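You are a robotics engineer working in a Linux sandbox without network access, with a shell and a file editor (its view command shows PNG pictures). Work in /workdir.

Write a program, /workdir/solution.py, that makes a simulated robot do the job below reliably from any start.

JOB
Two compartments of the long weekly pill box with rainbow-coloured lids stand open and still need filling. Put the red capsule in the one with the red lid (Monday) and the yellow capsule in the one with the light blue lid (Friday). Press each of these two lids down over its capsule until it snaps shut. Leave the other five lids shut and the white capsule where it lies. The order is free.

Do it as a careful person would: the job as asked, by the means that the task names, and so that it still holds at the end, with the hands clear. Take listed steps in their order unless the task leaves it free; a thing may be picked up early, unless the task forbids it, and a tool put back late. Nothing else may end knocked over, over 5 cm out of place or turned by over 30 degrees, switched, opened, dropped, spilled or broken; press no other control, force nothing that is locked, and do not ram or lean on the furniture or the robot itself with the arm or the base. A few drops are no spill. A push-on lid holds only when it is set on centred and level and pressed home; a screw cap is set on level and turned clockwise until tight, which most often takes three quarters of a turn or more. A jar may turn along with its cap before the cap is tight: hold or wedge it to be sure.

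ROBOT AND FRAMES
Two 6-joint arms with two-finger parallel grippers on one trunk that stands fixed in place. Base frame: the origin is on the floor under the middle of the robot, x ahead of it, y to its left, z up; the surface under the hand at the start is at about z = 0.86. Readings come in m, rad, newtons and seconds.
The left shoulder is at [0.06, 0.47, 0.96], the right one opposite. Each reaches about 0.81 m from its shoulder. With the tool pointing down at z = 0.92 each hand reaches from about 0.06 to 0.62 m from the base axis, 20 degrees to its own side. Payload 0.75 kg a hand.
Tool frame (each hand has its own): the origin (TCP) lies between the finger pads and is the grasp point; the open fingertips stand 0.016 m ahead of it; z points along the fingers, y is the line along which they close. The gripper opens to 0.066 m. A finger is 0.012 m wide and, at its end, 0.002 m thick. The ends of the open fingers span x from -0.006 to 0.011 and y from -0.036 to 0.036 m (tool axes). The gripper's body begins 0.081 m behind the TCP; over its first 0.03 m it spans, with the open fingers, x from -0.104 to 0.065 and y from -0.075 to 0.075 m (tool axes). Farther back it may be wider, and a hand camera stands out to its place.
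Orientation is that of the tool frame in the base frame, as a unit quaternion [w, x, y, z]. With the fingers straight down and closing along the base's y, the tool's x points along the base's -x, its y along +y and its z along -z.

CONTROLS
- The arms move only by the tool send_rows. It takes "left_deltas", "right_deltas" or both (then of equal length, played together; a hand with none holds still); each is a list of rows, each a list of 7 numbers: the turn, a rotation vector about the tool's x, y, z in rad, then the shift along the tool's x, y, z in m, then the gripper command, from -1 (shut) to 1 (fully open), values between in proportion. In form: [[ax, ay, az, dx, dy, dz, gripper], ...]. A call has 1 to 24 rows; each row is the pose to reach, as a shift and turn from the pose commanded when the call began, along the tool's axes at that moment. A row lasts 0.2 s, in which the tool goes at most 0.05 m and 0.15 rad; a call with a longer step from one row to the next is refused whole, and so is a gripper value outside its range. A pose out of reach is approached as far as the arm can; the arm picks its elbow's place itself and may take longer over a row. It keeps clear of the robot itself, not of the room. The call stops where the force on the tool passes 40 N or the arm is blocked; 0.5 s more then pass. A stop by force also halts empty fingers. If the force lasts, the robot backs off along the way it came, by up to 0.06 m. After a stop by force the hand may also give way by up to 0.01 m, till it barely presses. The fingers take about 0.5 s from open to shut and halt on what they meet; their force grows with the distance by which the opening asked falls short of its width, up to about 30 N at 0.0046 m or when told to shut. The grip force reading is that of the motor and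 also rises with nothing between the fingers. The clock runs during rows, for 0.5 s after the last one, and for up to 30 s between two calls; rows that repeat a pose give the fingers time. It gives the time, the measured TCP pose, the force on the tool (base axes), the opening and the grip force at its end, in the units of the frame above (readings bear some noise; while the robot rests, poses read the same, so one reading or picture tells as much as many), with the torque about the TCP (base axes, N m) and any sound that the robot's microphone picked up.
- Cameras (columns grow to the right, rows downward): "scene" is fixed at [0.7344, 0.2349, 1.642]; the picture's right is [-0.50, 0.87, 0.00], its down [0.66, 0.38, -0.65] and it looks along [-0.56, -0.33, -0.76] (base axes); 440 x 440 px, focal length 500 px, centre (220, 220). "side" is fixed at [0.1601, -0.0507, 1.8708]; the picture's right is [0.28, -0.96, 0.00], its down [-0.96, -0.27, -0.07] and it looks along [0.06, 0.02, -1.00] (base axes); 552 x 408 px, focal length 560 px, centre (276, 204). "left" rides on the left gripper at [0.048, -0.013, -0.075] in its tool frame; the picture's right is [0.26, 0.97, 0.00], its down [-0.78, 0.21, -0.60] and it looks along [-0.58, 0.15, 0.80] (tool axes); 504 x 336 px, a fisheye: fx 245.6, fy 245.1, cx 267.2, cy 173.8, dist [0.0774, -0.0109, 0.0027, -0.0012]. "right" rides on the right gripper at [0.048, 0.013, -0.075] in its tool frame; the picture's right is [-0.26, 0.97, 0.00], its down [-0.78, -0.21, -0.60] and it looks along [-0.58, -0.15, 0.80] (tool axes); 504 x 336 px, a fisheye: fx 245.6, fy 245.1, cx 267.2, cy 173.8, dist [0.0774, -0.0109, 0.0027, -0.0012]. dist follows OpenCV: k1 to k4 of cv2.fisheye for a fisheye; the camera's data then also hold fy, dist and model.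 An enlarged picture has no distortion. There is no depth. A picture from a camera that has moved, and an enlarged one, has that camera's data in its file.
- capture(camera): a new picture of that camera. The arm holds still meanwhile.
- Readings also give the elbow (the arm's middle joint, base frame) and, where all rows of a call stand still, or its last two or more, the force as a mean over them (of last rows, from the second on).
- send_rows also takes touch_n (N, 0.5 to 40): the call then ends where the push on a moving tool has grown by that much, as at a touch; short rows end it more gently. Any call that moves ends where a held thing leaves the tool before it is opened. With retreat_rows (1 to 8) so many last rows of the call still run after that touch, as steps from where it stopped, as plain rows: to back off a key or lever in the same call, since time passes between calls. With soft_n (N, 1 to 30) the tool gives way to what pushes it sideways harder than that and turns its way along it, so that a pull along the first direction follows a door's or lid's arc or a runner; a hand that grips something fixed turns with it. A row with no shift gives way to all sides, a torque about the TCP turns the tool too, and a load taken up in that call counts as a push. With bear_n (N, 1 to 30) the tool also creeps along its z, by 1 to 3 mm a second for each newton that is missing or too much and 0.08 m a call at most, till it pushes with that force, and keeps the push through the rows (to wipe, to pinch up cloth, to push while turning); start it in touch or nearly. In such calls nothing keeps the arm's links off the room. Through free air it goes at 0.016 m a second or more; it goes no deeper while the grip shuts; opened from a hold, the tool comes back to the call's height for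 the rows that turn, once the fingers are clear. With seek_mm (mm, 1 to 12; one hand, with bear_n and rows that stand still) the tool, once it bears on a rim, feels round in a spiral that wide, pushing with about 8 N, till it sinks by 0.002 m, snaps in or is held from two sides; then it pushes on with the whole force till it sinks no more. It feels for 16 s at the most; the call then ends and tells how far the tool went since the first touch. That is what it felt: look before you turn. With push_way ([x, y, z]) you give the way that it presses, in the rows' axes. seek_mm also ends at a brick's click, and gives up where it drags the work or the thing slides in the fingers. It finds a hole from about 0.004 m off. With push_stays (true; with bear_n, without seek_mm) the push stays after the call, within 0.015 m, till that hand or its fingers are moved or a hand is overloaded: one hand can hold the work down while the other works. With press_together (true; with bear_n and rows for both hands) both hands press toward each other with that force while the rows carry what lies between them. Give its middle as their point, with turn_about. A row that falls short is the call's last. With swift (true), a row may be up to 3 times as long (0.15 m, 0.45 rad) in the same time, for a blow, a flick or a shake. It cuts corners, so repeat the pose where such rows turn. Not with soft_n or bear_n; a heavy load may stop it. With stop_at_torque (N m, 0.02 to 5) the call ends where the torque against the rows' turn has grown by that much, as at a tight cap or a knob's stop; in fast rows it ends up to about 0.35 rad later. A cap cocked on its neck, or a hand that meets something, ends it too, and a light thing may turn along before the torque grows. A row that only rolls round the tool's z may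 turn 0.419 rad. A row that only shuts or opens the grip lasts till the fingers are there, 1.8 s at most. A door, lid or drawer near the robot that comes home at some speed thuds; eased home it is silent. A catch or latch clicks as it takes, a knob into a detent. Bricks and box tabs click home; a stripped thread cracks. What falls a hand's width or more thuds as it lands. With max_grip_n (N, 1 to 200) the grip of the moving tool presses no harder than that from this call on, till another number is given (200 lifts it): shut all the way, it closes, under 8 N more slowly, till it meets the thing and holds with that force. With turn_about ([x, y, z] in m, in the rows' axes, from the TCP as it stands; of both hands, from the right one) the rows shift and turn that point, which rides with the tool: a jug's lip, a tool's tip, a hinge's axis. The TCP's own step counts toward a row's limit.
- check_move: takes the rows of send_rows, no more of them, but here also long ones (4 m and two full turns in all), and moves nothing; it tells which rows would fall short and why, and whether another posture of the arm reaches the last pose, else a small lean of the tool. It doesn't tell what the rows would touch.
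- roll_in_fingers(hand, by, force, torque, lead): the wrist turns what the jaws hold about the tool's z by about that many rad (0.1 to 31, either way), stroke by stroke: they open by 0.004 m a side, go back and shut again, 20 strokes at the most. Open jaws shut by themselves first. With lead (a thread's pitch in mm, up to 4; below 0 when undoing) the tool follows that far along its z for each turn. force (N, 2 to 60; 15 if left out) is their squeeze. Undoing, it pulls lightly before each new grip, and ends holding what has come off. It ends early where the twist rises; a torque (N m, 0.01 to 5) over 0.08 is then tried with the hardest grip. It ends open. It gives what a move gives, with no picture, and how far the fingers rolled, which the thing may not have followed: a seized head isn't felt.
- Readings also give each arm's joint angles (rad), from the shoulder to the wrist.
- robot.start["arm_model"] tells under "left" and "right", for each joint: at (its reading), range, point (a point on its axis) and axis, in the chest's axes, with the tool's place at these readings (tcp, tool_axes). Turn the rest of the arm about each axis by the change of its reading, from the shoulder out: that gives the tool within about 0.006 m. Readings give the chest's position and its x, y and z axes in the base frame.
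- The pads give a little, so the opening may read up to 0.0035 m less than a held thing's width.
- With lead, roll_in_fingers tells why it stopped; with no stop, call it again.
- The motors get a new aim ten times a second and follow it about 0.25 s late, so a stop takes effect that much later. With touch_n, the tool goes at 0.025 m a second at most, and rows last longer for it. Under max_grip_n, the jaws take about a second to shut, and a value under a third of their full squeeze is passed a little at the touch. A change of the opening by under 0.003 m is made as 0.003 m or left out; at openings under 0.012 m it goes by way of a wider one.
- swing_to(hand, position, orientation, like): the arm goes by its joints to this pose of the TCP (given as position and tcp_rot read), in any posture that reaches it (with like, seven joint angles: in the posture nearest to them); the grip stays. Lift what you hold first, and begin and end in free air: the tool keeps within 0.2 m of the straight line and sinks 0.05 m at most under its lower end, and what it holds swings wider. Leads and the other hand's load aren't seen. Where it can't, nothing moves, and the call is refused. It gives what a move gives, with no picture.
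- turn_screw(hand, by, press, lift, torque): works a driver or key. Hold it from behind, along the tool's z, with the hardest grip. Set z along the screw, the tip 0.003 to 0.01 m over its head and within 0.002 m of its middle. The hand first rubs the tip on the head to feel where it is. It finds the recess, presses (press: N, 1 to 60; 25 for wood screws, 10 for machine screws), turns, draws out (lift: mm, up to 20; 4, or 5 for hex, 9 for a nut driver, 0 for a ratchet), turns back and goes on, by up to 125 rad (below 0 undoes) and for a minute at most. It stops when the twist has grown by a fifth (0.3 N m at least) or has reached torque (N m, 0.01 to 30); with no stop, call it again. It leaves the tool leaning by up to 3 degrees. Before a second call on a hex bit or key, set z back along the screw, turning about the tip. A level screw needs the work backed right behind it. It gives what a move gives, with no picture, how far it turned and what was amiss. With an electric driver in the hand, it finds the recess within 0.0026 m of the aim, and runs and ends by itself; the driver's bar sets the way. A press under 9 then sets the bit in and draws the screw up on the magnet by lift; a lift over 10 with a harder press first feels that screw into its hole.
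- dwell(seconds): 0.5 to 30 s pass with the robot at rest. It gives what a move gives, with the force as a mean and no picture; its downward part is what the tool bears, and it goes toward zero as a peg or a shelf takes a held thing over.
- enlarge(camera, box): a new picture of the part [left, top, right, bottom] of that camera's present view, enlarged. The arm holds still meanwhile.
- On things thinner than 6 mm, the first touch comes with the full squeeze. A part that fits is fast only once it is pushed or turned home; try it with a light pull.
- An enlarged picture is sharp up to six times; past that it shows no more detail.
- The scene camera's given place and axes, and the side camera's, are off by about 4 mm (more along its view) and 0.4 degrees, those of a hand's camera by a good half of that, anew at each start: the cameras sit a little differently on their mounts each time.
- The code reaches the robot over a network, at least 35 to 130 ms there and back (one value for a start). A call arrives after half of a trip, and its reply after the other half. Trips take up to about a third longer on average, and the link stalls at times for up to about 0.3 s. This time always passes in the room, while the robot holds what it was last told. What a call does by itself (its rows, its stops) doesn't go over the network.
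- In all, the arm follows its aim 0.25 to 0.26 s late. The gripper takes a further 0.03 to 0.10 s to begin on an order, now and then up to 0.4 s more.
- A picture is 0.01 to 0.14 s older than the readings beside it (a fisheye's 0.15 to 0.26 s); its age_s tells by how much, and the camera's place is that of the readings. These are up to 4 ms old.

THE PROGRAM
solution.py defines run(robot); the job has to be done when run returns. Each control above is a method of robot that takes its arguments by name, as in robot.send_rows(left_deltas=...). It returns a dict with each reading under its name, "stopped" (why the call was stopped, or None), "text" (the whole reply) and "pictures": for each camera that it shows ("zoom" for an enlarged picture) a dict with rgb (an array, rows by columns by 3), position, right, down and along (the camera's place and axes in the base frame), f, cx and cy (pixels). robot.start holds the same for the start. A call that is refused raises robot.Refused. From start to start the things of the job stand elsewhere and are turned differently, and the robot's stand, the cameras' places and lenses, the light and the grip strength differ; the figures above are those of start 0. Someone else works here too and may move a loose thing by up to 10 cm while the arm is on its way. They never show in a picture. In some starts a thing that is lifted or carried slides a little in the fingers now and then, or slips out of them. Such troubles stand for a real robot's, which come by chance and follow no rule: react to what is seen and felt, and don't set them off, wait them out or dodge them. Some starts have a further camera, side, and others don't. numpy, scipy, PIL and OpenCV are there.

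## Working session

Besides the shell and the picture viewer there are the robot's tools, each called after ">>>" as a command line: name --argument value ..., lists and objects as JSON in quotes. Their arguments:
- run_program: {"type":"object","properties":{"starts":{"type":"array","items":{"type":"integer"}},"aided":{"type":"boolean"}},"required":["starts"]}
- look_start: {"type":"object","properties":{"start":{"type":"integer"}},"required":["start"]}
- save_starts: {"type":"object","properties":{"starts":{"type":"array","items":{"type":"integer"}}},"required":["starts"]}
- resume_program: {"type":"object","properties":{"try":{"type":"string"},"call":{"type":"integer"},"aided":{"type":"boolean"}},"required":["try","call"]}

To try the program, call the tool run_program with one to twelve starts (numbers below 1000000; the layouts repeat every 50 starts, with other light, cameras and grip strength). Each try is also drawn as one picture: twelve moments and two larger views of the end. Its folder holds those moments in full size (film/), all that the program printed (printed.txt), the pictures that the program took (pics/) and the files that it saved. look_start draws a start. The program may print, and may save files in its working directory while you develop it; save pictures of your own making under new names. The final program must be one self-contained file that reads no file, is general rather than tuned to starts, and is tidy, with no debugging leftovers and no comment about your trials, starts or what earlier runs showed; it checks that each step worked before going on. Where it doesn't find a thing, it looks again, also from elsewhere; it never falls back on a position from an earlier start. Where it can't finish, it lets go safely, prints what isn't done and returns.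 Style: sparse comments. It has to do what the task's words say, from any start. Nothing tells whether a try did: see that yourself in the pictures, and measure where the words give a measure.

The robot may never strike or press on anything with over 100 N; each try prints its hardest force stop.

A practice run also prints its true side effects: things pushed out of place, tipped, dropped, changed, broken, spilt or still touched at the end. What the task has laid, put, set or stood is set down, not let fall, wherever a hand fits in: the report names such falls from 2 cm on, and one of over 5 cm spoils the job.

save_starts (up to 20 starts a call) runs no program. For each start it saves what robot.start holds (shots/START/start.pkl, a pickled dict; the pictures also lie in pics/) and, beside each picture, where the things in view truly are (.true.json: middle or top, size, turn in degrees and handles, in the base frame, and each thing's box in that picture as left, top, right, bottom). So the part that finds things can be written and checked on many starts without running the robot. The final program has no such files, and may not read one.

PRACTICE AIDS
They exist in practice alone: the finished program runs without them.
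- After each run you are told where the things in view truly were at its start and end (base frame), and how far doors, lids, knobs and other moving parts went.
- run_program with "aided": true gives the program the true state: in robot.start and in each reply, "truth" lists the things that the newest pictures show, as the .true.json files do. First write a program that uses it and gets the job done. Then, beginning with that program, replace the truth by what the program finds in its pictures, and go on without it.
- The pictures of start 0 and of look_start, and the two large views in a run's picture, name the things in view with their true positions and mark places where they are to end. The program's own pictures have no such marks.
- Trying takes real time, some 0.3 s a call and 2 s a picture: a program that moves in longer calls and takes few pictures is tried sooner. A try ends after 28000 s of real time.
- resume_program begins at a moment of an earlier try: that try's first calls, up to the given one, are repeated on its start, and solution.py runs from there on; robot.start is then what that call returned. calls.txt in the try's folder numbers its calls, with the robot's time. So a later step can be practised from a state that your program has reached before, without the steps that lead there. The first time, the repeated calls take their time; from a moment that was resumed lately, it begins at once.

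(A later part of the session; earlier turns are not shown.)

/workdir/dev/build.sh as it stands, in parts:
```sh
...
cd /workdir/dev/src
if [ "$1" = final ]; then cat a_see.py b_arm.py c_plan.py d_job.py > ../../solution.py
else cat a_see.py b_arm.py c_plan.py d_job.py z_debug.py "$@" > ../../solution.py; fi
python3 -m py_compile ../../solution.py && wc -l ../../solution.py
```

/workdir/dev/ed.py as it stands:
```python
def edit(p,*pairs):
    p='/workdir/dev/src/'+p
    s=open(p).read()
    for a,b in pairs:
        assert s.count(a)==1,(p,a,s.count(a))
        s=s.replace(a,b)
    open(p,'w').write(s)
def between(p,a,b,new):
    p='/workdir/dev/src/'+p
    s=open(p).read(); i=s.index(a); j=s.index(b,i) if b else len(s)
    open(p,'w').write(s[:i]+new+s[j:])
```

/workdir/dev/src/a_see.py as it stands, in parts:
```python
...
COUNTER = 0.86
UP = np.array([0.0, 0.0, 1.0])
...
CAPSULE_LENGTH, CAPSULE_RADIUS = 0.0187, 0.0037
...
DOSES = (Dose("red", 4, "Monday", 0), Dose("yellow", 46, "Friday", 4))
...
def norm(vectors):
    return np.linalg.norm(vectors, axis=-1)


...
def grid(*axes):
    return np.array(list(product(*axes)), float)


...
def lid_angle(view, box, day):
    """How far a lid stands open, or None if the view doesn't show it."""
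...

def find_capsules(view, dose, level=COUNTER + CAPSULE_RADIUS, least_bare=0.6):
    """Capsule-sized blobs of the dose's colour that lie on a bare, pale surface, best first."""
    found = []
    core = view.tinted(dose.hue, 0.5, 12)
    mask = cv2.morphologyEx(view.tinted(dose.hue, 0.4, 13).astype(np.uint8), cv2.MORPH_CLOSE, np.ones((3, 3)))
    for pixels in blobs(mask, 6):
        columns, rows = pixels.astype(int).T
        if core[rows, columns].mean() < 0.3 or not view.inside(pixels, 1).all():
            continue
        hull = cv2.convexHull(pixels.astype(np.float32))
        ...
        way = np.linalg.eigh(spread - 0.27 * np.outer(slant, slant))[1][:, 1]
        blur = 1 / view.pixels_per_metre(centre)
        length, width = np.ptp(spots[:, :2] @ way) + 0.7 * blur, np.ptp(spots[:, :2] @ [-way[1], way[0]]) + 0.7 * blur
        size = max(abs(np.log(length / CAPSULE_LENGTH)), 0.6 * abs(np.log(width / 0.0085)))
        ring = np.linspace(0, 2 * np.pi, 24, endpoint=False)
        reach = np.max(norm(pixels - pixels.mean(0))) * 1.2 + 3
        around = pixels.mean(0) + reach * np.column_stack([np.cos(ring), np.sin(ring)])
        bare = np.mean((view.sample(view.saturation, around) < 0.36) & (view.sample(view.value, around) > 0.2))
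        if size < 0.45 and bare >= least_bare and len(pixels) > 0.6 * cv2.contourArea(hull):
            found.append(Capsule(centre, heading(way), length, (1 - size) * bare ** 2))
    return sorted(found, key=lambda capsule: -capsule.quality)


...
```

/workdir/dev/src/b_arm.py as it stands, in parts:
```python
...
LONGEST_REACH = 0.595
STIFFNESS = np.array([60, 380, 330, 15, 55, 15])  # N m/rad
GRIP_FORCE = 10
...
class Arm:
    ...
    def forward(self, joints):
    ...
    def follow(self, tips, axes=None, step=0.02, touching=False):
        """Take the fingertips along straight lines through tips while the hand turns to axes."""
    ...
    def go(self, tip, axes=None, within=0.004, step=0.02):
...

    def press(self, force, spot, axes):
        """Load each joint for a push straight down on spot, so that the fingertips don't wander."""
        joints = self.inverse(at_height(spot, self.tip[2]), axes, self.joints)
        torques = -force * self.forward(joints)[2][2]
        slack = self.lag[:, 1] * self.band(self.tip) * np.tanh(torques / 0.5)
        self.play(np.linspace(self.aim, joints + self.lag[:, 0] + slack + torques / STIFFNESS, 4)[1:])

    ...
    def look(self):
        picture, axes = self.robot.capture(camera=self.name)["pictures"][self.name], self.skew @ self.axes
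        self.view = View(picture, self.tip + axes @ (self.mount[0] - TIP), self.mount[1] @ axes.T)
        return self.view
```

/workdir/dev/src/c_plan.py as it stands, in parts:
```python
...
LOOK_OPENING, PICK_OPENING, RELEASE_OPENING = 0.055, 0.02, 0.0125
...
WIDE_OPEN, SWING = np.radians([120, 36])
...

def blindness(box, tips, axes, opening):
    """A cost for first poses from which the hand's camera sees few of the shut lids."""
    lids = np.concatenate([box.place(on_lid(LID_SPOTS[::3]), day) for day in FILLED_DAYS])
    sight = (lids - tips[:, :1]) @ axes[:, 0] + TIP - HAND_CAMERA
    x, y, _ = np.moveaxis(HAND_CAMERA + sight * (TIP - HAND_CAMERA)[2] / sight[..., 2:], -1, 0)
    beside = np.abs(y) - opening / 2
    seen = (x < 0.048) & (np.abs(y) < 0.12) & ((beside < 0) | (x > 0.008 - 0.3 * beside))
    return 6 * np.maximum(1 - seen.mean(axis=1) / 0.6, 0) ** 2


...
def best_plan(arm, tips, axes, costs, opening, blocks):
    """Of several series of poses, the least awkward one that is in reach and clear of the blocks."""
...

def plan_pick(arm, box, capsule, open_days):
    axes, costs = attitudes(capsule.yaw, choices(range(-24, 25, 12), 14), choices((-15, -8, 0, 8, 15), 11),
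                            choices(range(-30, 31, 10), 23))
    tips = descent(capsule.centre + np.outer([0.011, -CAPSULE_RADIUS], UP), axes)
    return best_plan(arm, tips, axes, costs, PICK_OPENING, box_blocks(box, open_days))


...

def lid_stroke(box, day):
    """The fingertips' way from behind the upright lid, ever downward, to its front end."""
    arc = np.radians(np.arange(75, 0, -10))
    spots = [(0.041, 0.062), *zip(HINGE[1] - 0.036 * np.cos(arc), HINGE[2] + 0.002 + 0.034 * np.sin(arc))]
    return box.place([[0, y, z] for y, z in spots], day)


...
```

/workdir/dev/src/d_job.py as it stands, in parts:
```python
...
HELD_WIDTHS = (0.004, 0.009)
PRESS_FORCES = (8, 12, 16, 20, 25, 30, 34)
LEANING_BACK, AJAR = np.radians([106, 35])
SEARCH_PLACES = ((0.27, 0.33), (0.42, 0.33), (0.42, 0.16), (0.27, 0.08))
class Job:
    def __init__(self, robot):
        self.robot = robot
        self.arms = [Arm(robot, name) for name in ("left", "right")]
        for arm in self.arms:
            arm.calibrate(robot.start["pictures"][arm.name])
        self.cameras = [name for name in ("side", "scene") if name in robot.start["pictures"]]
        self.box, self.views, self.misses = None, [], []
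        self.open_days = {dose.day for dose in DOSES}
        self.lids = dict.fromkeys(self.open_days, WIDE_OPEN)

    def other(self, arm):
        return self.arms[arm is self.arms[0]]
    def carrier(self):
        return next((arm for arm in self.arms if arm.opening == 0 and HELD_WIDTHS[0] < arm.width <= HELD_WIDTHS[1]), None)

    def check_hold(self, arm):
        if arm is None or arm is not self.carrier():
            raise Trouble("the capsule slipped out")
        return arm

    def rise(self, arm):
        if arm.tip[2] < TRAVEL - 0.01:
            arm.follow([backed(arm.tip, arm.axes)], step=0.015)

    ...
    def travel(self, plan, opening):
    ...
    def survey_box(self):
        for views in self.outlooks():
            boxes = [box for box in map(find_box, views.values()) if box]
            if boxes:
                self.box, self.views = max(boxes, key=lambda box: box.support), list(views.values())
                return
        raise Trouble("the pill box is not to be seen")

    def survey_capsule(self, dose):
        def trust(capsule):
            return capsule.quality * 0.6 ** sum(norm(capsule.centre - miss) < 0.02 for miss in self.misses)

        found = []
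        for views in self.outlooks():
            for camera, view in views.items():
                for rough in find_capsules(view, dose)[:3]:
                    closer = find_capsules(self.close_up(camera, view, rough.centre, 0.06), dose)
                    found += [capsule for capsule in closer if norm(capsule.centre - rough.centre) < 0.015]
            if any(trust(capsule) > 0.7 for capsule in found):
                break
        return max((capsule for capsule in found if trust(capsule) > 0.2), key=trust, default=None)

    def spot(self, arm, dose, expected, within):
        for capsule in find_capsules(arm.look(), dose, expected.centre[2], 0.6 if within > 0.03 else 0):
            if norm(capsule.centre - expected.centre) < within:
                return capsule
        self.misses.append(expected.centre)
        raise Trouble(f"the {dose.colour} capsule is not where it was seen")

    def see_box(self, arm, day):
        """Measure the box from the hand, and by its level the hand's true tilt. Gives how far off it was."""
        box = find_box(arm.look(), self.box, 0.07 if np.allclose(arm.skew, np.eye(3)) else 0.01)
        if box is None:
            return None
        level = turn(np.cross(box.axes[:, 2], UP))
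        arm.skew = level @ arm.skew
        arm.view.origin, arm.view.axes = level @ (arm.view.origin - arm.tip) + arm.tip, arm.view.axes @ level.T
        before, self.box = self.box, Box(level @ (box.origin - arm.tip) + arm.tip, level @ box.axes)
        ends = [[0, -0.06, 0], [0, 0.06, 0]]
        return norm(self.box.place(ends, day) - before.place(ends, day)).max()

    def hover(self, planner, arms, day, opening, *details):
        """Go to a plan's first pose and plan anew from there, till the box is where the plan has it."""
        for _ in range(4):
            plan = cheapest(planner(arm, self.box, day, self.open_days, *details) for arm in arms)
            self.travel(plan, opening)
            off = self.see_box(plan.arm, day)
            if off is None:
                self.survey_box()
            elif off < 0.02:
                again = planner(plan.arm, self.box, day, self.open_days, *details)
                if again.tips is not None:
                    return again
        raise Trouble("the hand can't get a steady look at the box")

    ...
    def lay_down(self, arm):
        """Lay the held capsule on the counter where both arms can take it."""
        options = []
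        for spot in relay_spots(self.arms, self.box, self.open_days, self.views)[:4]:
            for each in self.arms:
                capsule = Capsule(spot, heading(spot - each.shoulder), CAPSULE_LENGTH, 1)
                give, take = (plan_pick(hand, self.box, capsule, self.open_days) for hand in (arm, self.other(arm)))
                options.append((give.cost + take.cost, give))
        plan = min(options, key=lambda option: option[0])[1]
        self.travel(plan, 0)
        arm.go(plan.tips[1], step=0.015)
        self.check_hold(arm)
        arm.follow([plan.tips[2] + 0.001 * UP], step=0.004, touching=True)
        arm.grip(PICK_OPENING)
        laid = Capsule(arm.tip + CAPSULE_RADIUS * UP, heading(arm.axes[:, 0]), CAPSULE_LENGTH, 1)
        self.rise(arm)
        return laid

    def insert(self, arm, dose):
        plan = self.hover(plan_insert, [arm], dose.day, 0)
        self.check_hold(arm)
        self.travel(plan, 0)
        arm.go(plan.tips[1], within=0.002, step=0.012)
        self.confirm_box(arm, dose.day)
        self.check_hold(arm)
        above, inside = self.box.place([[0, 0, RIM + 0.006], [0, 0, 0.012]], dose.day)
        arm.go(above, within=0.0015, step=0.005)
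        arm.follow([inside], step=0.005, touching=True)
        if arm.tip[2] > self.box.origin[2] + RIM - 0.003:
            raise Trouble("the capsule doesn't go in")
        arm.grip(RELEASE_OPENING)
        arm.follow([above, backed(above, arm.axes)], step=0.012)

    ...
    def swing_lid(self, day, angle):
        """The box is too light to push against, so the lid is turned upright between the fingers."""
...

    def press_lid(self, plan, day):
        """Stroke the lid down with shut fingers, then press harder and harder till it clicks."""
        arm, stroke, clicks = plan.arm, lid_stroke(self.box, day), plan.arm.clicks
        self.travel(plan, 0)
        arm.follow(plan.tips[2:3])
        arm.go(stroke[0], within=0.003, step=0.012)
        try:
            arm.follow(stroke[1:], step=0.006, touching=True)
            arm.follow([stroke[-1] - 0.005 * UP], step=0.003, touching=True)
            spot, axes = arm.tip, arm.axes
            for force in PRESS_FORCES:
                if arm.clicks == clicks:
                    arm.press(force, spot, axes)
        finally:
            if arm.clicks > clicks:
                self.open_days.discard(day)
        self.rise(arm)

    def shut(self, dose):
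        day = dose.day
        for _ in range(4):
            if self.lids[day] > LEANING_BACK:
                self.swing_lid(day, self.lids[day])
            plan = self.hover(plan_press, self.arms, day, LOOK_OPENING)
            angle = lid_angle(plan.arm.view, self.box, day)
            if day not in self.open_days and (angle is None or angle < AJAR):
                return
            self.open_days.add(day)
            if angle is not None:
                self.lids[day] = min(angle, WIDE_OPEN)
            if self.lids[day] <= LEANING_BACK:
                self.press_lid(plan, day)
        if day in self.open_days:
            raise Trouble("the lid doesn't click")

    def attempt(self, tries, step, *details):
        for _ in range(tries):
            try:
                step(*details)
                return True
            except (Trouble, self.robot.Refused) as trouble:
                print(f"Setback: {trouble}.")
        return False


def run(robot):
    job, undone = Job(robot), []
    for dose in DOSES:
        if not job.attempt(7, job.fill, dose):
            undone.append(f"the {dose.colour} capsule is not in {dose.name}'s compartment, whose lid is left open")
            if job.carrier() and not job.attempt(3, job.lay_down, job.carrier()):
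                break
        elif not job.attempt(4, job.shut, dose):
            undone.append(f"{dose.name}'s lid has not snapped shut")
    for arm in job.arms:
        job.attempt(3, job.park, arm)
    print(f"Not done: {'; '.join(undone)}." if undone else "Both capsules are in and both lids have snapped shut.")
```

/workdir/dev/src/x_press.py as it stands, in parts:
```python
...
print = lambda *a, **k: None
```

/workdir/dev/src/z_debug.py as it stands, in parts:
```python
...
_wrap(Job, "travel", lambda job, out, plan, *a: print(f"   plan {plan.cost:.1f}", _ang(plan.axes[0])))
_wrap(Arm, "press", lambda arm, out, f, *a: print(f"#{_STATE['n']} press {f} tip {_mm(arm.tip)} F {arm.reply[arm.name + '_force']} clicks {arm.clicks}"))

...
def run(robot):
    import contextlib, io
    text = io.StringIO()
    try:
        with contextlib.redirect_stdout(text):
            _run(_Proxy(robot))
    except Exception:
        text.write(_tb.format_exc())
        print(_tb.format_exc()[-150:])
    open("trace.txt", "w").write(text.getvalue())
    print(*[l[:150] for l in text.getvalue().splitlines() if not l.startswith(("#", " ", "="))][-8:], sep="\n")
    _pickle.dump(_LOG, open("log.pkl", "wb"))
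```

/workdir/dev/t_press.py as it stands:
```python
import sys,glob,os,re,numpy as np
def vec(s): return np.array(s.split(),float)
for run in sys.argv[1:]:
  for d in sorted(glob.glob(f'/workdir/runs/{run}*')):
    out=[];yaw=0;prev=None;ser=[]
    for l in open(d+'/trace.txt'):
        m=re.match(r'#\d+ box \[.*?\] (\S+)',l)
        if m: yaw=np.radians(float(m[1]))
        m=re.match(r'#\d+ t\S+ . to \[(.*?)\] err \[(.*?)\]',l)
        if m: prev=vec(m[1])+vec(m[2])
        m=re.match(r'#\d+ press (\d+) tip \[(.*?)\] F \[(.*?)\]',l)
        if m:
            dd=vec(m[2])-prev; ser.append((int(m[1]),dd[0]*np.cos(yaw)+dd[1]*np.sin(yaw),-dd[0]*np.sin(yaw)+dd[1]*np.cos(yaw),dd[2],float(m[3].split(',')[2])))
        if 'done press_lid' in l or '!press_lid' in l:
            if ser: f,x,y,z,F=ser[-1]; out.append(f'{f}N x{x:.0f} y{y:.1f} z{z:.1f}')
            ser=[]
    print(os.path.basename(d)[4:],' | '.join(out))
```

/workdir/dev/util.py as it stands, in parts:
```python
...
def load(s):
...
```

```bash
cd /workdir/dev; python3 - <<'EOF'
import glob,re,pickle,numpy as np
H=[];C=[]
for d in sorted(glob.glob('/workdir/runs/01[123]_*')):
    if d.endswith('013_start18'): continue
    L={e['n']:e for e in pickle.load(open(d+'/log.pkl','rb'))}; sup=None
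    for l in open(d+'/trace.txt'):
        m=re.match(r'\s+box support (\S+)',l)
        if m: sup=0 if m[1]=='None' else int(m[1])
        m=re.match(r'#(\d+) box .* off (\S+)',l)
        if m:
            st=L[int(m[1])]['stack']
            (H if 'hover' in st else C if 'confirm_box' in st else []).append((sup,m[2]))
print('hover',len(H),sorted(s for s,_ in H)[:16])
print('confirm',len(C),[(s,o) for s,o in sorted(C)[:24]], 'max off',sorted(float(o) for s,o in C if o!='None')[-8:])
EOF
python3 - <<'EOF'
from ed import *
edit('b_arm.py',('[60, 380, 330, 15, 55, 15]','[60, 300, 400, 15, 55, 15]'),
('''    def press(self, force, spot, axes):
        """Load each joint for a push straight down on spot, so that the fingertips don't wander."""
''','''    def press(self, force, spot, axes):
        """Load each joint by its share of a force on spot, so that the fingertips don't wander."""
'''),('torques = -force * self.forward(joints)[2][2]','torques = force @ self.forward(joints)[2][:3]'))
edit('c_plan.py',
('''def blindness(box, tips, axes, opening):''','''def blindness(box, tips, axes, opening, enough=0.6):'''),
('seen.mean(axis=1) / 0.6','seen.mean(axis=1) / enough'),
('''def lid_stroke(box, day):''','''def lid_stroke(box, day, lever=0.034):'''),
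('HINGE[1] - 0.036 * np.cos(arc)','HINGE[1] - lever * np.cos(arc)'),
('''def plan_pick(''','''def plan_look(arm, box):
    """A pose near the present one that shows more of the box."""
    tips = arm.tip + grid((-0.05, -0.02, 0.02, 0.05), (-0.05, -0.02, 0.02, 0.05), [0.02])[:, None]
    axes = np.broadcast_to(arm.skew @ arm.axes, (*tips.shape, 3))
    return best_plan(arm, tips, axes, 4 * blindness(box, tips, axes, arm.opening, 1), arm.opening, [])


def plan_pick('''))
edit('d_job.py',('(8, 12, 16, 20, 25, 30, 34)','(8, 12, 16, 20, 24, 28, 32)'),
('LEANING_BACK, AJAR = np.radians([106, 35])','LEANING_BACK = np.radians(106)\nFIRM_SUPPORT = 60'),
('''        self.lids = dict.fromkeys(self.open_days, WIDE_OPEN)
''','''        self.lids = dict.fromkeys(self.open_days, WIDE_OPEN)
        self.presses = dict.fromkeys(self.open_days, 0)
'''),
('''        for capsule in find_capsules(arm.look(), dose, expected.centre[2], 0.6 if within > 0.03 else 0):
            if norm(capsule.centre - expected.centre) < within:
                return capsule
''','''        for capsule in find_capsules(arm.look(), dose, expected.centre[2]):
            if norm(capsule.centre - expected.centre) < (within if capsule.quality > 0.3 else min(within, 0.035)):
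                return capsule
'''),
('''    def see_box(self, arm, day):''','''    def see_box(self, arm, day, least=FIRM_SUPPORT):'''),
('''        if box is None:
            return None
        level''','''        if box is None or box.support < least:
            return None
        level'''),
('''            if off is None:
                self.survey_box()
''','''            if off is None:
                self.travel(plan_look(plan.arm, self.box), opening)
                off = self.see_box(plan.arm, day, least=0)
            if off is None:
                self.survey_box()
'''),
('''        self.travel(plan, 0)
        arm.go(plan.tips[1], step=0.015)
        self.check_hold(arm)
''','''        self.travel(plan, 0)
        arm.go(plan.tips[1], step=0.015)
        self.check_hold(arm)
'''))
edit('a_see.py',(', level=COUNTER + CAPSULE_RADIUS, least_bare=0.6):',', level=COUNTER + CAPSULE_RADIUS):'),
('size < 0.45 and bare >= least_bare and','size < 0.45 and'),
('"""Capsule-sized blobs of the dose\'s colour that lie on a bare, pale surface, best first."""','"""Capsule-sized blobs of the dose\'s colour; those on a bare, pale surface come first."""'))
edit('d_job.py',('''                for rough in find_capsules(view, dose)[:3]:
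''','''                for rough in [capsule for capsule in find_capsules(view, dose) if capsule.quality > 0.1][:3]:
'''))
between('d_job.py','    def press_lid(','    def attempt(','''    def press_lid(self, plan, day):
        """Stroke the lid down with shut fingers, then press harder and harder till it clicks."""
        arm, clicks, inward = plan.arm, plan.arm.clicks, self.box.axes[:, 1]
        stroke = lid_stroke(self.box, day, 0.031 if self.presses[day] % 2 else 0.034)
        self.travel(plan, 0)
        arm.follow(plan.tips[2:3])
        arm.go(stroke[0], within=0.003, step=0.012)
        self.presses[day] += 1
        try:
            arm.follow(stroke[1:], step=0.006, touching=True)
            arm.follow([stroke[-1] - 0.004 * UP], step=0.003, touching=True)
            spot, axes = arm.tip, arm.axes
            for force in PRESS_FORCES:
                tipping, sinking = (spot - arm.tip) @ inward > 0.003, spot[2] - arm.tip[2] > 0.007
                if arm.clicks > clicks or tipping or sinking:
                    break
                arm.press(force * (0.2 * inward - UP), spot, axes)
            self.rise(arm)
        finally:
            if arm.clicks > clicks:
                self.open_days.discard(day)

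    def shut(self, dose):
        day = dose.day
        for _ in range(5):
            if day not in self.open_days or self.presses[day] >= 4:
                break
            if self.lids[day] > LEANING_BACK:
                self.swing_lid(day, self.lids[day])
            plan = self.hover(plan_press, self.arms, day, LOOK_OPENING)
            angle = lid_angle(plan.arm.view, self.box, day)
            if angle is not None:
                self.lids[day] = min(angle, WIDE_OPEN)
            if self.lids[day] <= LEANING_BACK:
                self.press_lid(plan, day)

''')
between('d_job.py','def run(robot):',None,'''def run(robot):
    job, filled = Job(robot), set()
    for dose in DOSES:
        if job.attempt(8, job.fill, dose):
            filled.add(dose)
            job.attempt(4, job.shut, dose)
        elif not job.attempt(3, job.let_go):
            break
    for arm in job.arms:
        job.attempt(3, job.park, arm)
    for dose in DOSES:
        if dose not in filled:
            print(f"Not done: the {dose.colour} capsule is not in {dose.name}'s compartment, and that lid is still open.")
        elif dose.day in job.open_days:
            print(f"Not done: {dose.name}'s lid has not clicked shut.")
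        else:
            print(f"{dose.name}: the {dose.colour} capsule is in and the lid has clicked shut.")
''')
edit('d_job.py',('''    def insert(self''','''    def let_go(self):
        if self.carrier():
            self.lay_down(self.carrier())

    def insert(self'''))
edit('z_debug.py',("press {f} tip","press {-f[2]:.0f} tip"),('if not l.startswith(("#", " ", "="))][-8:]','if not l.startswith(("#", " ", "=", "Monday: the", "Friday: the"))][-8:]'))
EOF
./build.sh; sed -i "s/ser.append((int(m\[1\]),/r=prev[:2]-[60,470 if arm=='l' else -470]; r\/=np.linalg.norm(r); ser.append((int(m[1]),/; s/float(m\[3\].split(',')\[2\])))/dd[:2]@r))/; s/z{z:.1f}'/r{F:.0f}'/; s/m=re.match(r'#\\\\d+ t\\\\S+ \. to/m=re.match(r'#\\\\d+ t\\\\S+ (?P<a>.) to/; s/prev=vec(m\[1\])+vec(m\[2\])/prev=vec(m[2])+vec(m[3]); arm=m['a']/" t_press.py; python3 t_press.py 012
```

```text
hover 173 [0, 29, 35, 81, 93, 94, 94, 96, 101, 103, 104, 105, 105, 106, 106, 107]
confirm 85 [(0, 'None'), (29, '2.1'), (41, '23.4'), (45, '1.6'), (53, '1.8'), (57, '2.5'), (59, '2.0'), (62, '4.0'), (63, '0.6'), (63, '0.8'), (64, '5.5'), (68, '1.3'), (69, '1.5'), (69, '1.8'), (71, '1.1'), (71, '1.3'), (71, '2.4'), (75, '1.4'), (75, '4.4'), (76, '1.1'), (78, '2.2'), (79, '1.3'), (80, '1.3'), (82, '1.3')] max off [3.3, 3.9, 4.0, 4.4, 5.5, 5.7, 8.0, 23.4]
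1137 ../../solution.py
start10 12N x0 y-0.4 r-0
start11 20N x1 y2.6 r-3 | 8N x0 y0.1 r-0
start12 8N x0 y-0.2 r-0 | 20N x-1 y-0.8 r-1
start13 25N x4 y0.7 r-4 | 12N x0 y-0.0 r-0
start14 25N x-1 y0.1 r-1 | 20N x-6 y2.9 r-5
start7 12N x-0 y-0.6 r-1 | 25N x-1 y-1.3 r-1
start8 20N x-1 y0.3 r-1 | 16N x-3 y3.0 r-2
start9 25N x-5 y0.4 r-5 | 25N x0 y-0.4 r-1
```

>>> run_program --starts '[18,22,23,24,25,26]' --aided true

```text
start 18: the program ran to its end; ended at 171 s after 114 calls; force stops 0; side effects: none; picture: runs/015_start18/film.png
truly, at the start (base frame, m): iron capsule middle [0.343, 0.028, 0.864], turned 59.0 degrees; monday compartment top [0.281, -0.035, 0.863], turned -68.0 degrees; monday lid middle [0.312, -0.023, 0.904], turned to 120.0 degrees (shut 0.0, open 120.0); fish oil capsule middle [0.441, -0.39, 0.864], turned -24.0 degrees; friday compartment top [0.325, -0.147, 0.863], turned -68.0 degrees; friday lid middle [0.356, -0.135, 0.904], turned to 120.0 degrees (shut 0.0, open 120.0); sunday lid middle [0.344, -0.204, 0.884], turned to -0.0 degrees (shut 0.0, open 120.0); tuesday lid middle [0.289, -0.064, 0.884], turned to -0.0 degrees (shut 0.0, open 120.0); saturday lid middle [0.333, -0.176, 0.884], turned to -0.0 degrees (shut 0.0, open 120.0); magnesium capsule middle [0.34, -0.35, 0.864], turned -90.0 degrees; wednesday lid middle [0.3, -0.092, 0.884], turned to -0.0 degrees (shut 0.0, open 120.0); thursday lid middle [0.311, -0.12, 0.884], turned to -0.0 degrees (shut 0.0, open 120.0); weekly pill box middle [0.314, -0.119, 0.871], turned -68.0 degrees; silver bangle middle [0.515, -0.33, 0.864], turned -90.0 degrees; right glasses arm middle [0.566, -0.193, 0.873], turned to -0.0 degrees (shut 0.0, open 88.0);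 left glasses arm middle [0.565, -0.185, 0.869], turned to -0.0 degrees (shut 0.0, open 88.0)
truly, at the end (base frame, m): iron capsule middle [0.292, -0.029, 0.867], turned 10.0 degrees; monday compartment top [0.289, -0.031, 0.863], turned -67.0 degrees; monday lid middle [0.286, -0.032, 0.884], turned to -0.0 degrees (shut 0.0, open 120.0); fish oil capsule middle [0.333, -0.143, 0.867], turned 14.0 degrees; friday compartment top [0.335, -0.141, 0.863], turned -67.0 degrees; friday lid middle [0.332, -0.142, 0.884], turned to -0.0 degrees (shut 0.0, open 120.0); magnesium capsule middle [0.34, -0.35, 0.864], turned -90.0 degrees; gel brush middle [0.505, -0.532, 0.865], turned -86.0 degrees; sunday lid middle [0.356, -0.198, 0.884], turned to -0.0 degrees (shut 0.0, open 120.0); silver bangle middle [0.515, -0.33, 0.864], turned -90.0 degrees; saturday lid middle [0.344, -0.17, 0.884], turned to -0.0 degrees (shut 0.0, open 120.0); press-on nail stand middle [0.57, -0.47, 0.87], turned -96.0 degrees; open red gel pot middle [0.59, -0.57, 0.869], turned -90.0 degrees; electric nail file middle [0.531, -0.701, 0.87], turned 70.0 degrees; thursday lid middle [0.321, -0.115, 0.884], turned to -0.0 degrees (shut 0.0, open 120.0); heated hair roller middle [0.535, 0.235, 0.891], turned -90.0 degrees
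truly, parts that move: monday lid turns from 0 (shut) to 120 (open) degrees: 120 at the start, -0 to 120 on the way, -0 at the end; friday lid turns from 0 (shut) to 120 (open) degrees: 120 at the start, -0 to 120 on the way, -0 at the end; sunday lid turns from 0 (shut) to 120 (open) degrees: -0 at the start, -0 to -0 on the way, -0 at the end; tuesday lid turns from 0 (shut) to 120 (open) degrees: -0 at the start, -0 to -0 on the way, -0 at the end; saturday lid turns from 0 (shut) to 120 (open) degrees: -0 at the start, -0 to -0 on the way, -0 at the end; wednesday lid turns from 0 (shut) to 120 (open) degrees: -0 at the start, -0 to -0 on the way, -0 at the end; thursday lid turns from 0 (shut) to 120 (open) degrees: -0 at the start, -0 to -0 on the way, -0 at the end; right glasses arm turns from 0 (shut) to 88 (open) degrees: -0 at the start, -0 to -0 on the way, -0 at the end
Setback: the box has moved.

start 22: the program ran to its end; ended at 165 s after 112 calls; force stops 0; side effects: none; picture: runs/015_start22/film.png
truly, at the start (base frame, m): iron capsule middle [0.464, 0.168, 0.864], turned -73.0 degrees; monday compartment top [0.337, 0.055, 0.863], turned -77.0 degrees; monday lid middle [0.369, 0.062, 0.904], turned to 120.0 degrees (shut 0.0, open 120.0); fish oil capsule middle [0.427, -0.144, 0.864], turned 65.0 degrees; friday compartment top [0.364, -0.062, 0.863], turned -77.0 degrees; friday lid middle [0.396, -0.055, 0.904], turned to 120.0 degrees (shut 0.0, open 120.0); saturday lid middle [0.367, -0.092, 0.884], turned to -0.0 degrees (shut 0.0, open 120.0); thursday lid middle [0.354, -0.034, 0.884], turned to -0.0 degrees (shut 0.0, open 120.0); sunday lid middle [0.374, -0.121, 0.884], turned to -0.0 degrees (shut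 0.0, open 120.0); wednesday lid middle [0.347, -0.004, 0.884], turned to -0.0 degrees (shut 0.0, open 120.0); weekly pill box middle [0.357, -0.033, 0.871], turned -77.0 degrees; tuesday lid middle [0.341, 0.025, 0.884], turned to -0.0 degrees (shut 0.0, open 120.0); magnesium capsule middle [0.39, -0.3, 0.864], turned -90.0 degrees; left glasses arm middle [0.615, -0.135, 0.869], turned to -0.0 degrees (shut 0.0, open 88.0); right glasses arm middle [0.616, -0.143, 0.873], turned to -0.0 degrees (shut 0.0, open 88.0); pair of glasses middle [0.61, -0.14, 0.866], turned -78.0 degrees
truly, at the end (base frame, m): iron capsule middle [0.35, 0.047, 0.867], turned -11.0 degrees; monday compartment top [0.354, 0.047, 0.863], turned -78.0 degrees; monday lid middle [0.351, 0.046, 0.884], turned to -0.0 degrees (shut 0.0, open 120.0); fish oil capsule middle [0.382, -0.067, 0.867], turned 174.0 degrees; friday compartment top [0.38, -0.07, 0.863], turned -78.0 degrees; friday lid middle [0.377, -0.071, 0.884], turned to -0.0 degrees (shut 0.0, open 120.0); magnesium capsule middle [0.39, -0.3, 0.864], turned -90.0 degrees; gel brush middle [0.555, -0.482, 0.865], turned -86.0 degrees; electric nail file middle [0.581, -0.652, 0.87], turned 70.0 degrees; press-on nail stand middle [0.62, -0.42, 0.87], turned -96.0 degrees; sunday lid middle [0.39, -0.13, 0.884], turned to -0.0 degrees (shut 0.0, open 120.0); heated hair roller middle [0.585, 0.285, 0.891], turned -90.0 degrees; silver bangle middle [0.565, -0.28, 0.864], turned -90.0 degrees
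truly, parts that move: monday lid turns from 0 (shut) to 120 (open) degrees: 120 at the start, 0 to 120 on the way, -0 at the end; friday lid turns from 0 (shut) to 120 (open) degrees: 120 at the start, -0 to 120 on the way, -0 at the end; saturday lid turns from 0 (shut) to 120 (open) degrees: -0 at the start, -0 to -0 on the way, -0 at the end; thursday lid turns from 0 (shut) to 120 (open) degrees: -0 at the start, -0 to -0 on the way, -0 at the end; sunday lid turns from 0 (shut) to 120 (open) degrees: -0 at the start, -0 to -0 on the way, -0 at the end; wednesday lid turns from 0 (shut) to 120 (open) degrees: -0 at the start, -0 to -0 on the way, -0 at the end; tuesday lid turns from 0 (shut) to 120 (open) degrees: -0 at the start, -0 to -0 on the way, -0 at the end; left glasses arm turns from 0 (shut) to 88 (open) degrees: -0 at the start, -0 to -0 on the way, -0 at the end

start 23: the program ran to its end; ended at 199 s after 126 calls; force stops 0; side effects: none; picture: runs/015_start23/film.png
truly, at the start (base frame, m): iron capsule middle [0.391, 0.249, 0.864], turned 161.0 degrees; monday compartment top [0.489, -0.07, 0.863], turned 180.0 degrees; monday lid middle [0.489, -0.103, 0.904], turned to 120.0 degrees (shut 0.0, open 120.0); fish oil capsule middle [0.356, -0.242, 0.864], turned -36.0 degrees; friday compartment top [0.369, -0.069, 0.863], turned 180.0 degrees; friday lid middle [0.369, -0.102, 0.904], turned to 120.0 degrees (shut 0.0, open 120.0); sunday lid middle [0.309, -0.065, 0.884], turned to -0.0 degrees (shut 0.0, open 120.0); saturday lid middle [0.339, -0.066, 0.884], turned to -0.0 degrees (shut 0.0, open 120.0); thursday lid middle [0.399, -0.066, 0.884], turned to -0.0 degrees (shut 0.0, open 120.0); wednesday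 lid middle [0.429, -0.066, 0.884], turned to -0.0 degrees (shut 0.0, open 120.0); weekly pill box middle [0.399, -0.069, 0.871], turned 180.0 degrees; tuesday lid middle [0.459, -0.067, 0.884], turned to -0.0 degrees (shut 0.0, open 120.0); magnesium capsule middle [0.39, -0.3, 0.864], turned -90.0 degrees; silver bangle middle [0.565, -0.28, 0.864], turned -90.0 degrees; right glasses arm middle [0.616, -0.143, 0.873], turned to -0.0 degrees (shut 0.0, open 88.0); left glasses arm middle [0.615, -0.135, 0.869], turned to -0.0 degrees (shut 0.0, open 88.0)
truly, at the end (base frame, m): iron capsule middle [0.49, -0.082, 0.867], turned -115.0 degrees; monday compartment top [0.485, -0.083, 0.863], turned 178.0 degrees; monday lid middle [0.485, -0.08, 0.884], turned to -0.0 degrees (shut 0.0, open 120.0); fish oil capsule middle [0.367, -0.082, 0.867], turned -102.0 degrees; friday compartment top [0.365, -0.078, 0.863], turned 178.0 degrees; friday lid middle [0.365, -0.075, 0.884], turned to -0.0 degrees (shut 0.0, open 120.0); magnesium capsule middle [0.39, -0.3, 0.864], turned -90.0 degrees; gel brush middle [0.555, -0.482, 0.865], turned -86.0 degrees; wax pot middle [0.582, 0.5, 0.889], turned -90.0 degrees; electric nail file middle [0.581, -0.652, 0.87], turned 70.0 degrees; press-on nail stand middle [0.62, -0.42, 0.87], turned -96.0 degrees; silver bangle middle [0.565, -0.28, 0.864], turned -90.0 degrees; heated hair roller middle [0.585, 0.285, 0.891], turned -90.0 degrees
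truly, parts that move: monday lid turns from 0 (shut) to 120 (open) degrees: 120 at the start, -0 to 120 on the way, -0 at the end; friday lid turns from 0 (shut) to 120 (open) degrees: 120 at the start, -0 to 120 on the way, -0 at the end; sunday lid turns from 0 (shut) to 120 (open) degrees: -0 at the start, -0 to -0 on the way, -0 at the end; saturday lid turns from 0 (shut) to 120 (open) degrees: -0 at the start, -0 to -0 on the way, -0 at the end; thursday lid turns from 0 (shut) to 120 (open) degrees: -0 at the start, -0 to -0 on the way, -0 at the end; wednesday lid turns from 0 (shut) to 120 (open) degrees: -0 at the start, -0 to -0 on the way, -0 at the end; tuesday lid turns from 0 (shut) to 120 (open) degrees: -0 at the start, -0 to -0 on the way, -0 at the end; right glasses arm turns from 0 (shut) to 88 (open) degrees: -0 at the start, -0 to -0 on the way, -0 at the end

start 24: the program ran to its end; ended at 197 s after 127 calls; force stops 0; side effects: none; picture: runs/015_start24/film.png
truly, at the start (base frame, m): iron capsule middle [0.38, 0.056, 0.864], turned 114.0 degrees; monday compartment top [0.352, -0.227, 0.863], turned 119.0 degrees; monday lid middle [0.323, -0.244, 0.904], turned to 120.0 degrees (shut 0.0, open 120.0); fish oil capsule middle [0.459, -0.214, 0.864], turned 89.0 degrees; friday compartment top [0.293, -0.123, 0.863], turned 119.0 degrees; friday lid middle [0.264, -0.139, 0.904], turned to 120.0 degrees (shut 0.0, open 120.0); wax pot middle [0.532, 0.45, 0.889], turned -90.0 degrees; hair piece middle [0.572, 0.637, 0.863], its own corners [[0.535, 0.758, 0.863], [0.541, 0.517, 0.863], [0.601, 0.516, 0.864], [0.596, 0.757, 0.863]], 100% lying open; heated hair roller middle [0.58, 0.28, 0.891], turned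 -90.0 degrees; tuesday lid middle [0.34, -0.2, 0.884], turned to -0.0 degrees (shut 0.0, open 120.0); heated hair roller middle [0.535, 0.235, 0.891], turned -90.0 degrees; magnesium capsule middle [0.34, -0.35, 0.864], turned -90.0 degrees; wednesday lid middle [0.325, -0.174, 0.884], turned to -0.0 degrees (shut 0.0, open 120.0); thursday lid middle [0.311, -0.148, 0.884], turned to -0.0 degrees (shut 0.0, open 120.0); weekly pill box middle [0.308, -0.149, 0.871], turned 119.0 degrees; wax warmer dial middle [0.707, 0.41, 0.895], turned to 0.0 degrees (shut 0.0, open 240.0)
truly, at the end (base frame, m): iron capsule middle [0.346, -0.231, 0.867], turned 11.0 degrees; monday compartment top [0.346, -0.231, 0.863], turned 119.0 degrees; monday lid middle [0.348, -0.23, 0.884], turned to -0.0 degrees (shut 0.0, open 120.0); fish oil capsule middle [0.291, -0.125, 0.867], turned 9.0 degrees; friday compartment top [0.288, -0.126, 0.863], turned 119.0 degrees; friday lid middle [0.29, -0.125, 0.884], turned to 0.0 degrees (shut 0.0, open 120.0); magnesium capsule middle [0.34, -0.35, 0.864], turned -90.0 degrees; tuesday lid middle [0.334, -0.203, 0.884], turned to -0.0 degrees (shut 0.0, open 120.0); wax pot middle [0.532, 0.45, 0.889], turned -90.0 degrees; wednesday lid middle [0.319, -0.177, 0.884], turned to -0.0 degrees (shut 0.0, open 120.0); silver bangle middle [0.515, -0.33, 0.864], turned -90.0 degrees; thursday lid middle [0.305, -0.151, 0.884], turned to -0.0 degrees (shut 0.0, open 120.0); weekly pill box middle [0.302, -0.152, 0.871], turned 119.0 degrees; face cloth middle [0.361, 0.799, 0.863], its own corners [[0.206, 0.958, 0.863], [0.204, 0.655, 0.863], [0.507, 0.647, 0.863], [0.509, 0.949, 0.866]], 100% lying open; heated hair roller middle [0.535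, 0.235, 0.891], turned -90.0 degrees; saturday lid middle [0.276, -0.099, 0.884], turned to -0.0 degrees (shut 0.0, open 120.0)
truly, parts that move: monday lid turns from 0 (shut) to 120 (open) degrees: 120 at the start, -0 to 120 on the way, -0 at the end; friday lid turns from 0 (shut) to 120 (open) degrees: 120 at the start, 0 to 120 on the way, 0 at the end; tuesday lid turns from 0 (shut) to 120 (open) degrees: -0 at the start, -0 to -0 on the way, -0 at the end; wednesday lid turns from 0 (shut) to 120 (open) degrees: -0 at the start, -0 to -0 on the way, -0 at the end; thursday lid turns from 0 (shut) to 120 (open) degrees: -0 at the start, -0 to -0 on the way, -0 at the end; wax warmer dial turns from 0 (shut) to 240 (open) degrees: 0 at the start, 0 to 0 on the way, 0 at the end; saturday lid turns from 0 (shut) to 120 (open) degrees: -0 at the start, -0 to -0 on the way, -0 at the end; sunday lid turns from 0 (shut) to 120 (open) degrees: -0 at the start, -0 to -0 on the way, -0 at the end

start 25: the program ran to its end; ended at 204 s after 120 calls; force stops 0; side effects: none; picture: runs/015_start25/film.png
truly, at the start (base frame, m): iron capsule middle [0.451, 0.187, 0.864], turned 28.0 degrees; monday compartment top [0.382, 0.003, 0.863], turned -120.0 degrees; monday lid middle [0.411, -0.014, 0.904], turned to 120.0 degrees (shut 0.0, open 120.0); fish oil capsule middle [0.384, -0.393, 0.864], turned -150.0 degrees; friday compartment top [0.322, -0.101, 0.863], turned -120.0 degrees; friday lid middle [0.351, -0.118, 0.904], turned to 120.0 degrees (shut 0.0, open 120.0); sunday lid middle [0.289, -0.151, 0.884], turned to -0.0 degrees (shut 0.0, open 120.0); tuesday lid middle [0.365, -0.022, 0.884], turned to -0.0 degrees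 (shut 0.0, open 120.0); magnesium capsule middle [0.34, -0.35, 0.864], turned -90.0 degrees; saturday lid middle [0.304, -0.125, 0.884], turned to -0.0 degrees (shut 0.0, open 120.0); wednesday lid middle [0.349, -0.048, 0.884], turned to -0.0 degrees (shut 0.0, open 120.0); thursday lid middle [0.334, -0.073, 0.884], turned to -0.0 degrees (shut 0.0, open 120.0); weekly pill box middle [0.337, -0.075, 0.871], turned -120.0 degrees; silver bangle middle [0.515, -0.33, 0.864], turned -90.0 degrees; right glasses arm middle [0.566, -0.193, 0.873], turned to -0.0 degrees (shut 0.0, open 88.0); left glasses arm middle [0.565, -0.185, 0.869], turned to -0.0 degrees (shut 0.0, open 88.0)
truly, at the end (base frame, m): iron capsule middle [0.386, 0.004, 0.867], turned -43.0 degrees; monday compartment top [0.389, 0.002, 0.863], turned -119.0 degrees; monday lid middle [0.387, 0.003, 0.884], turned to -0.0 degrees (shut 0.0, open 120.0); friday compartment top [0.331, -0.103, 0.863], turned -119.0 degrees; friday lid middle [0.328, -0.101, 0.884], turned to -0.0 degrees (shut 0.0, open 120.0); magnesium capsule middle [0.34, -0.35, 0.864], turned -90.0 degrees; gel brush middle [0.505, -0.532, 0.865], turned -86.0 degrees; silver bangle middle [0.515, -0.33, 0.864], turned -90.0 degrees; press-on nail stand middle [0.57, -0.47, 0.87], turned -96.0 degrees; sunday lid middle [0.299, -0.154, 0.884], turned to -0.0 degrees (shut 0.0, open 120.0); open red gel pot middle [0.59, -0.57, 0.869], turned -90.0 degrees; saturday lid middle [0.314, -0.128, 0.884], turned to -0.0 degrees (shut 0.0, open 120.0); electric nail file middle [0.531, -0.701, 0.87], turned 70.0 degrees; heated hair roller middle [0.535, 0.235, 0.891], turned -90.0 degrees; heated hair roller middle [0.58, 0.28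, 0.891], turned -90.0 degrees; night mouth guard middle [0.594, -0.309, 0.866], turned -70.0 degrees
truly, parts that move: monday lid turns from 0 (shut) to 120 (open) degrees: 120 at the start, -0 to 120 on the way, -0 at the end; friday lid turns from 0 (shut) to 120 (open) degrees: 120 at the start, -0 to 120 on the way, -0 at the end; sunday lid turns from 0 (shut) to 120 (open) degrees: -0 at the start, -0 to -0 on the way, -0 at the end; tuesday lid turns from 0 (shut) to 120 (open) degrees: -0 at the start, -0 to -0 on the way, -0 at the end; saturday lid turns from 0 (shut) to 120 (open) degrees: -0 at the start, -0 to -0 on the way, -0 at the end; wednesday lid turns from 0 (shut) to 120 (open) degrees: -0 at the start, -0 to -0 on the way, -0 at the end; thursday lid turns from 0 (shut) to 120 (open) degrees: -0 at the start, -0 to -0 on the way, -0 at the end; right glasses arm turns from 0 (shut) to 88 (open) degrees: -0 at the start, -0 to -0 on the way, -0 at the end

start 26: the program ran to its end; ended at 211 s after 129 calls; force stops 0; side effects: none; picture: runs/015_start26/film.png
truly, at the start (base frame, m): iron capsule middle [0.417, 0.118, 0.864], turned 117.0 degrees; monday compartment top [0.334, -0.161, 0.863], turned 69.0 degrees; monday lid middle [0.303, -0.149, 0.904], turned to 120.0 degrees (shut 0.0, open 120.0); fish oil capsule middle [0.401, -0.276, 0.864], turned -81.0 degrees; friday compartment top [0.377, -0.049, 0.863], turned 69.0 degrees; friday lid middle [0.346, -0.037, 0.904], turned to 120.0 degrees (shut 0.0, open 120.0); magnesium capsule middle [0.34, -0.3, 0.864], turned -90.0 degrees; saturday lid middle [0.39, -0.022, 0.884], turned to -0.0 degrees (shut 0.0, open 120.0); tuesday lid middle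 [0.348, -0.134, 0.884], turned to -0.0 degrees (shut 0.0, open 120.0); sunday lid middle [0.401, 0.006, 0.884], turned to -0.0 degrees (shut 0.0, open 120.0); thursday lid middle [0.369, -0.078, 0.884], turned to -0.0 degrees (shut 0.0, open 120.0); wednesday lid middle [0.358, -0.106, 0.884], turned to -0.0 degrees (shut 0.0, open 120.0); weekly pill box middle [0.366, -0.077, 0.871], turned 69.0 degrees; silver bangle middle [0.515, -0.28, 0.864], turned -90.0 degrees; right glasses arm middle [0.566, -0.143, 0.873], turned to -0.0 degrees (shut 0.0, open 88.0); pair of glasses middle [0.56, -0.14, 0.866], turned -78.0 degrees
truly, at the end (base frame, m): iron capsule middle [0.305, -0.148, 0.867], turned -12.0 degrees; monday compartment top [0.31, -0.149, 0.863], turned 70.0 degrees; monday lid middle [0.313, -0.15, 0.884], turned to -0.0 degrees (shut 0.0, open 120.0); fish oil capsule middle [0.348, -0.046, 0.867], turned 0.0 degrees; friday compartment top [0.351, -0.037, 0.863], turned 70.0 degrees; friday lid middle [0.354, -0.038, 0.884], turned to -0.0 degrees (shut 0.0, open 120.0); magnesium capsule middle [0.34, -0.3, 0.864], turned -90.0 degrees; wax pot middle [0.532, 0.5, 0.889], turned -90.0 degrees; silver bangle middle [0.515, -0.28, 0.864], turned -90.0 degrees; open red gel pot middle [0.59, -0.52, 0.869], turned -90.0 degrees; heated hair roller middle [0.535, 0.285, 0.891], turned -90.0 degrees; tuesday lid middle [0.323, -0.122, 0.884], turned to -0.0 degrees (shut 0.0, open 120.0); heated hair roller middle [0.58, 0.33, 0.891], turned -90.0 degrees; face cloth middle [0.361, 0.849, 0.863], its own corners [[0.206, 1.008, 0.863], [0.203, 0.705, 0.863], [0.507, 0.697, 0.863], [0.509, 0.999, 0.866]], 100% lying open; hair piece middle [0.572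, 0.687, 0.863], its own corners [[0.535, 0.808, 0.863], [0.541, 0.567, 0.863], [0.601, 0.566, 0.864], [0.596, 0.807, 0.863]], 100% lying open; wednesday lid middle [0.333, -0.094, 0.884], turned to -0.0 degrees (shut 0.0, open 120.0)
truly, parts that move: monday lid turns from 0 (shut) to 120 (open) degrees: 120 at the start, -0 to 120 on the way, -0 at the end; friday lid turns from 0 (shut) to 120 (open) degrees: 120 at the start, -0 to 120 on the way, -0 at the end; saturday lid turns from 0 (shut) to 120 (open) degrees: -0 at the start, -0 to -0 on the way, -0 at the end; tuesday lid turns from 0 (shut) to 120 (open) degrees: -0 at the start, -0 to -0 on the way, -0 at the end; sunday lid turns from 0 (shut) to 120 (open) degrees: -0 at the start, -0 to -0 on the way, -0 at the end; thursday lid turns from 0 (shut) to 120 (open) degrees: -0 at the start, -0 to -0 on the way, -0 at the end; wednesday lid turns from 0 (shut) to 120 (open) degrees: -0 at the start, -0 to -0 on the way, -0 at the end; right glasses arm turns from 0 (shut) to 88 (open) degrees: -0 at the start, -0 to -0 on the way, -0 at the end
```

```bash
cd /workdir/dev; python3 sum.py 015; python3 t_press.py 015
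```

```text
015_start18 press 8,16 ang 92,84 maxplan 1.4 relays 0 moves 54-71:8 97-104:3
     39 Setback: the box has moved.
015_start22 press 8,28 ang 86,98 maxplan 3.6 relays 0 moves 43-63:4
015_start23 press 12,16 ang 82,88 maxplan 9.2 relays 1 moves 44-51:3 64-81:4
015_start24 press 8,8 ang 86,88 maxplan 4.5 relays 1 moves
015_start25 press 12,12 ang 86,88 maxplan 3.9 relays 0 moves 48-59:3 59-78:3
015_start26 press 16,20 ang 88,88 maxplan 2.0 relays 1 moves 67-86:13
start18 8N x-4 y7.7 r-4 | 16N x2 y1.2 r-0
start22 8N x-1 y2.6 r-0 | 28N x13 y10.5 r-2
start23 12N x1 y4.0 r-3 | 16N x0 y2.9 r-2
start24 8N x-0 y1.4 r-1 | 8N x0 y1.3 r-1
start25 12N x-1 y-0.7 r-1 | 12N x2 y10.1 r-1
start26 16N x2 y10.9 r-2 | 20N x1 y15.6 r-4
```

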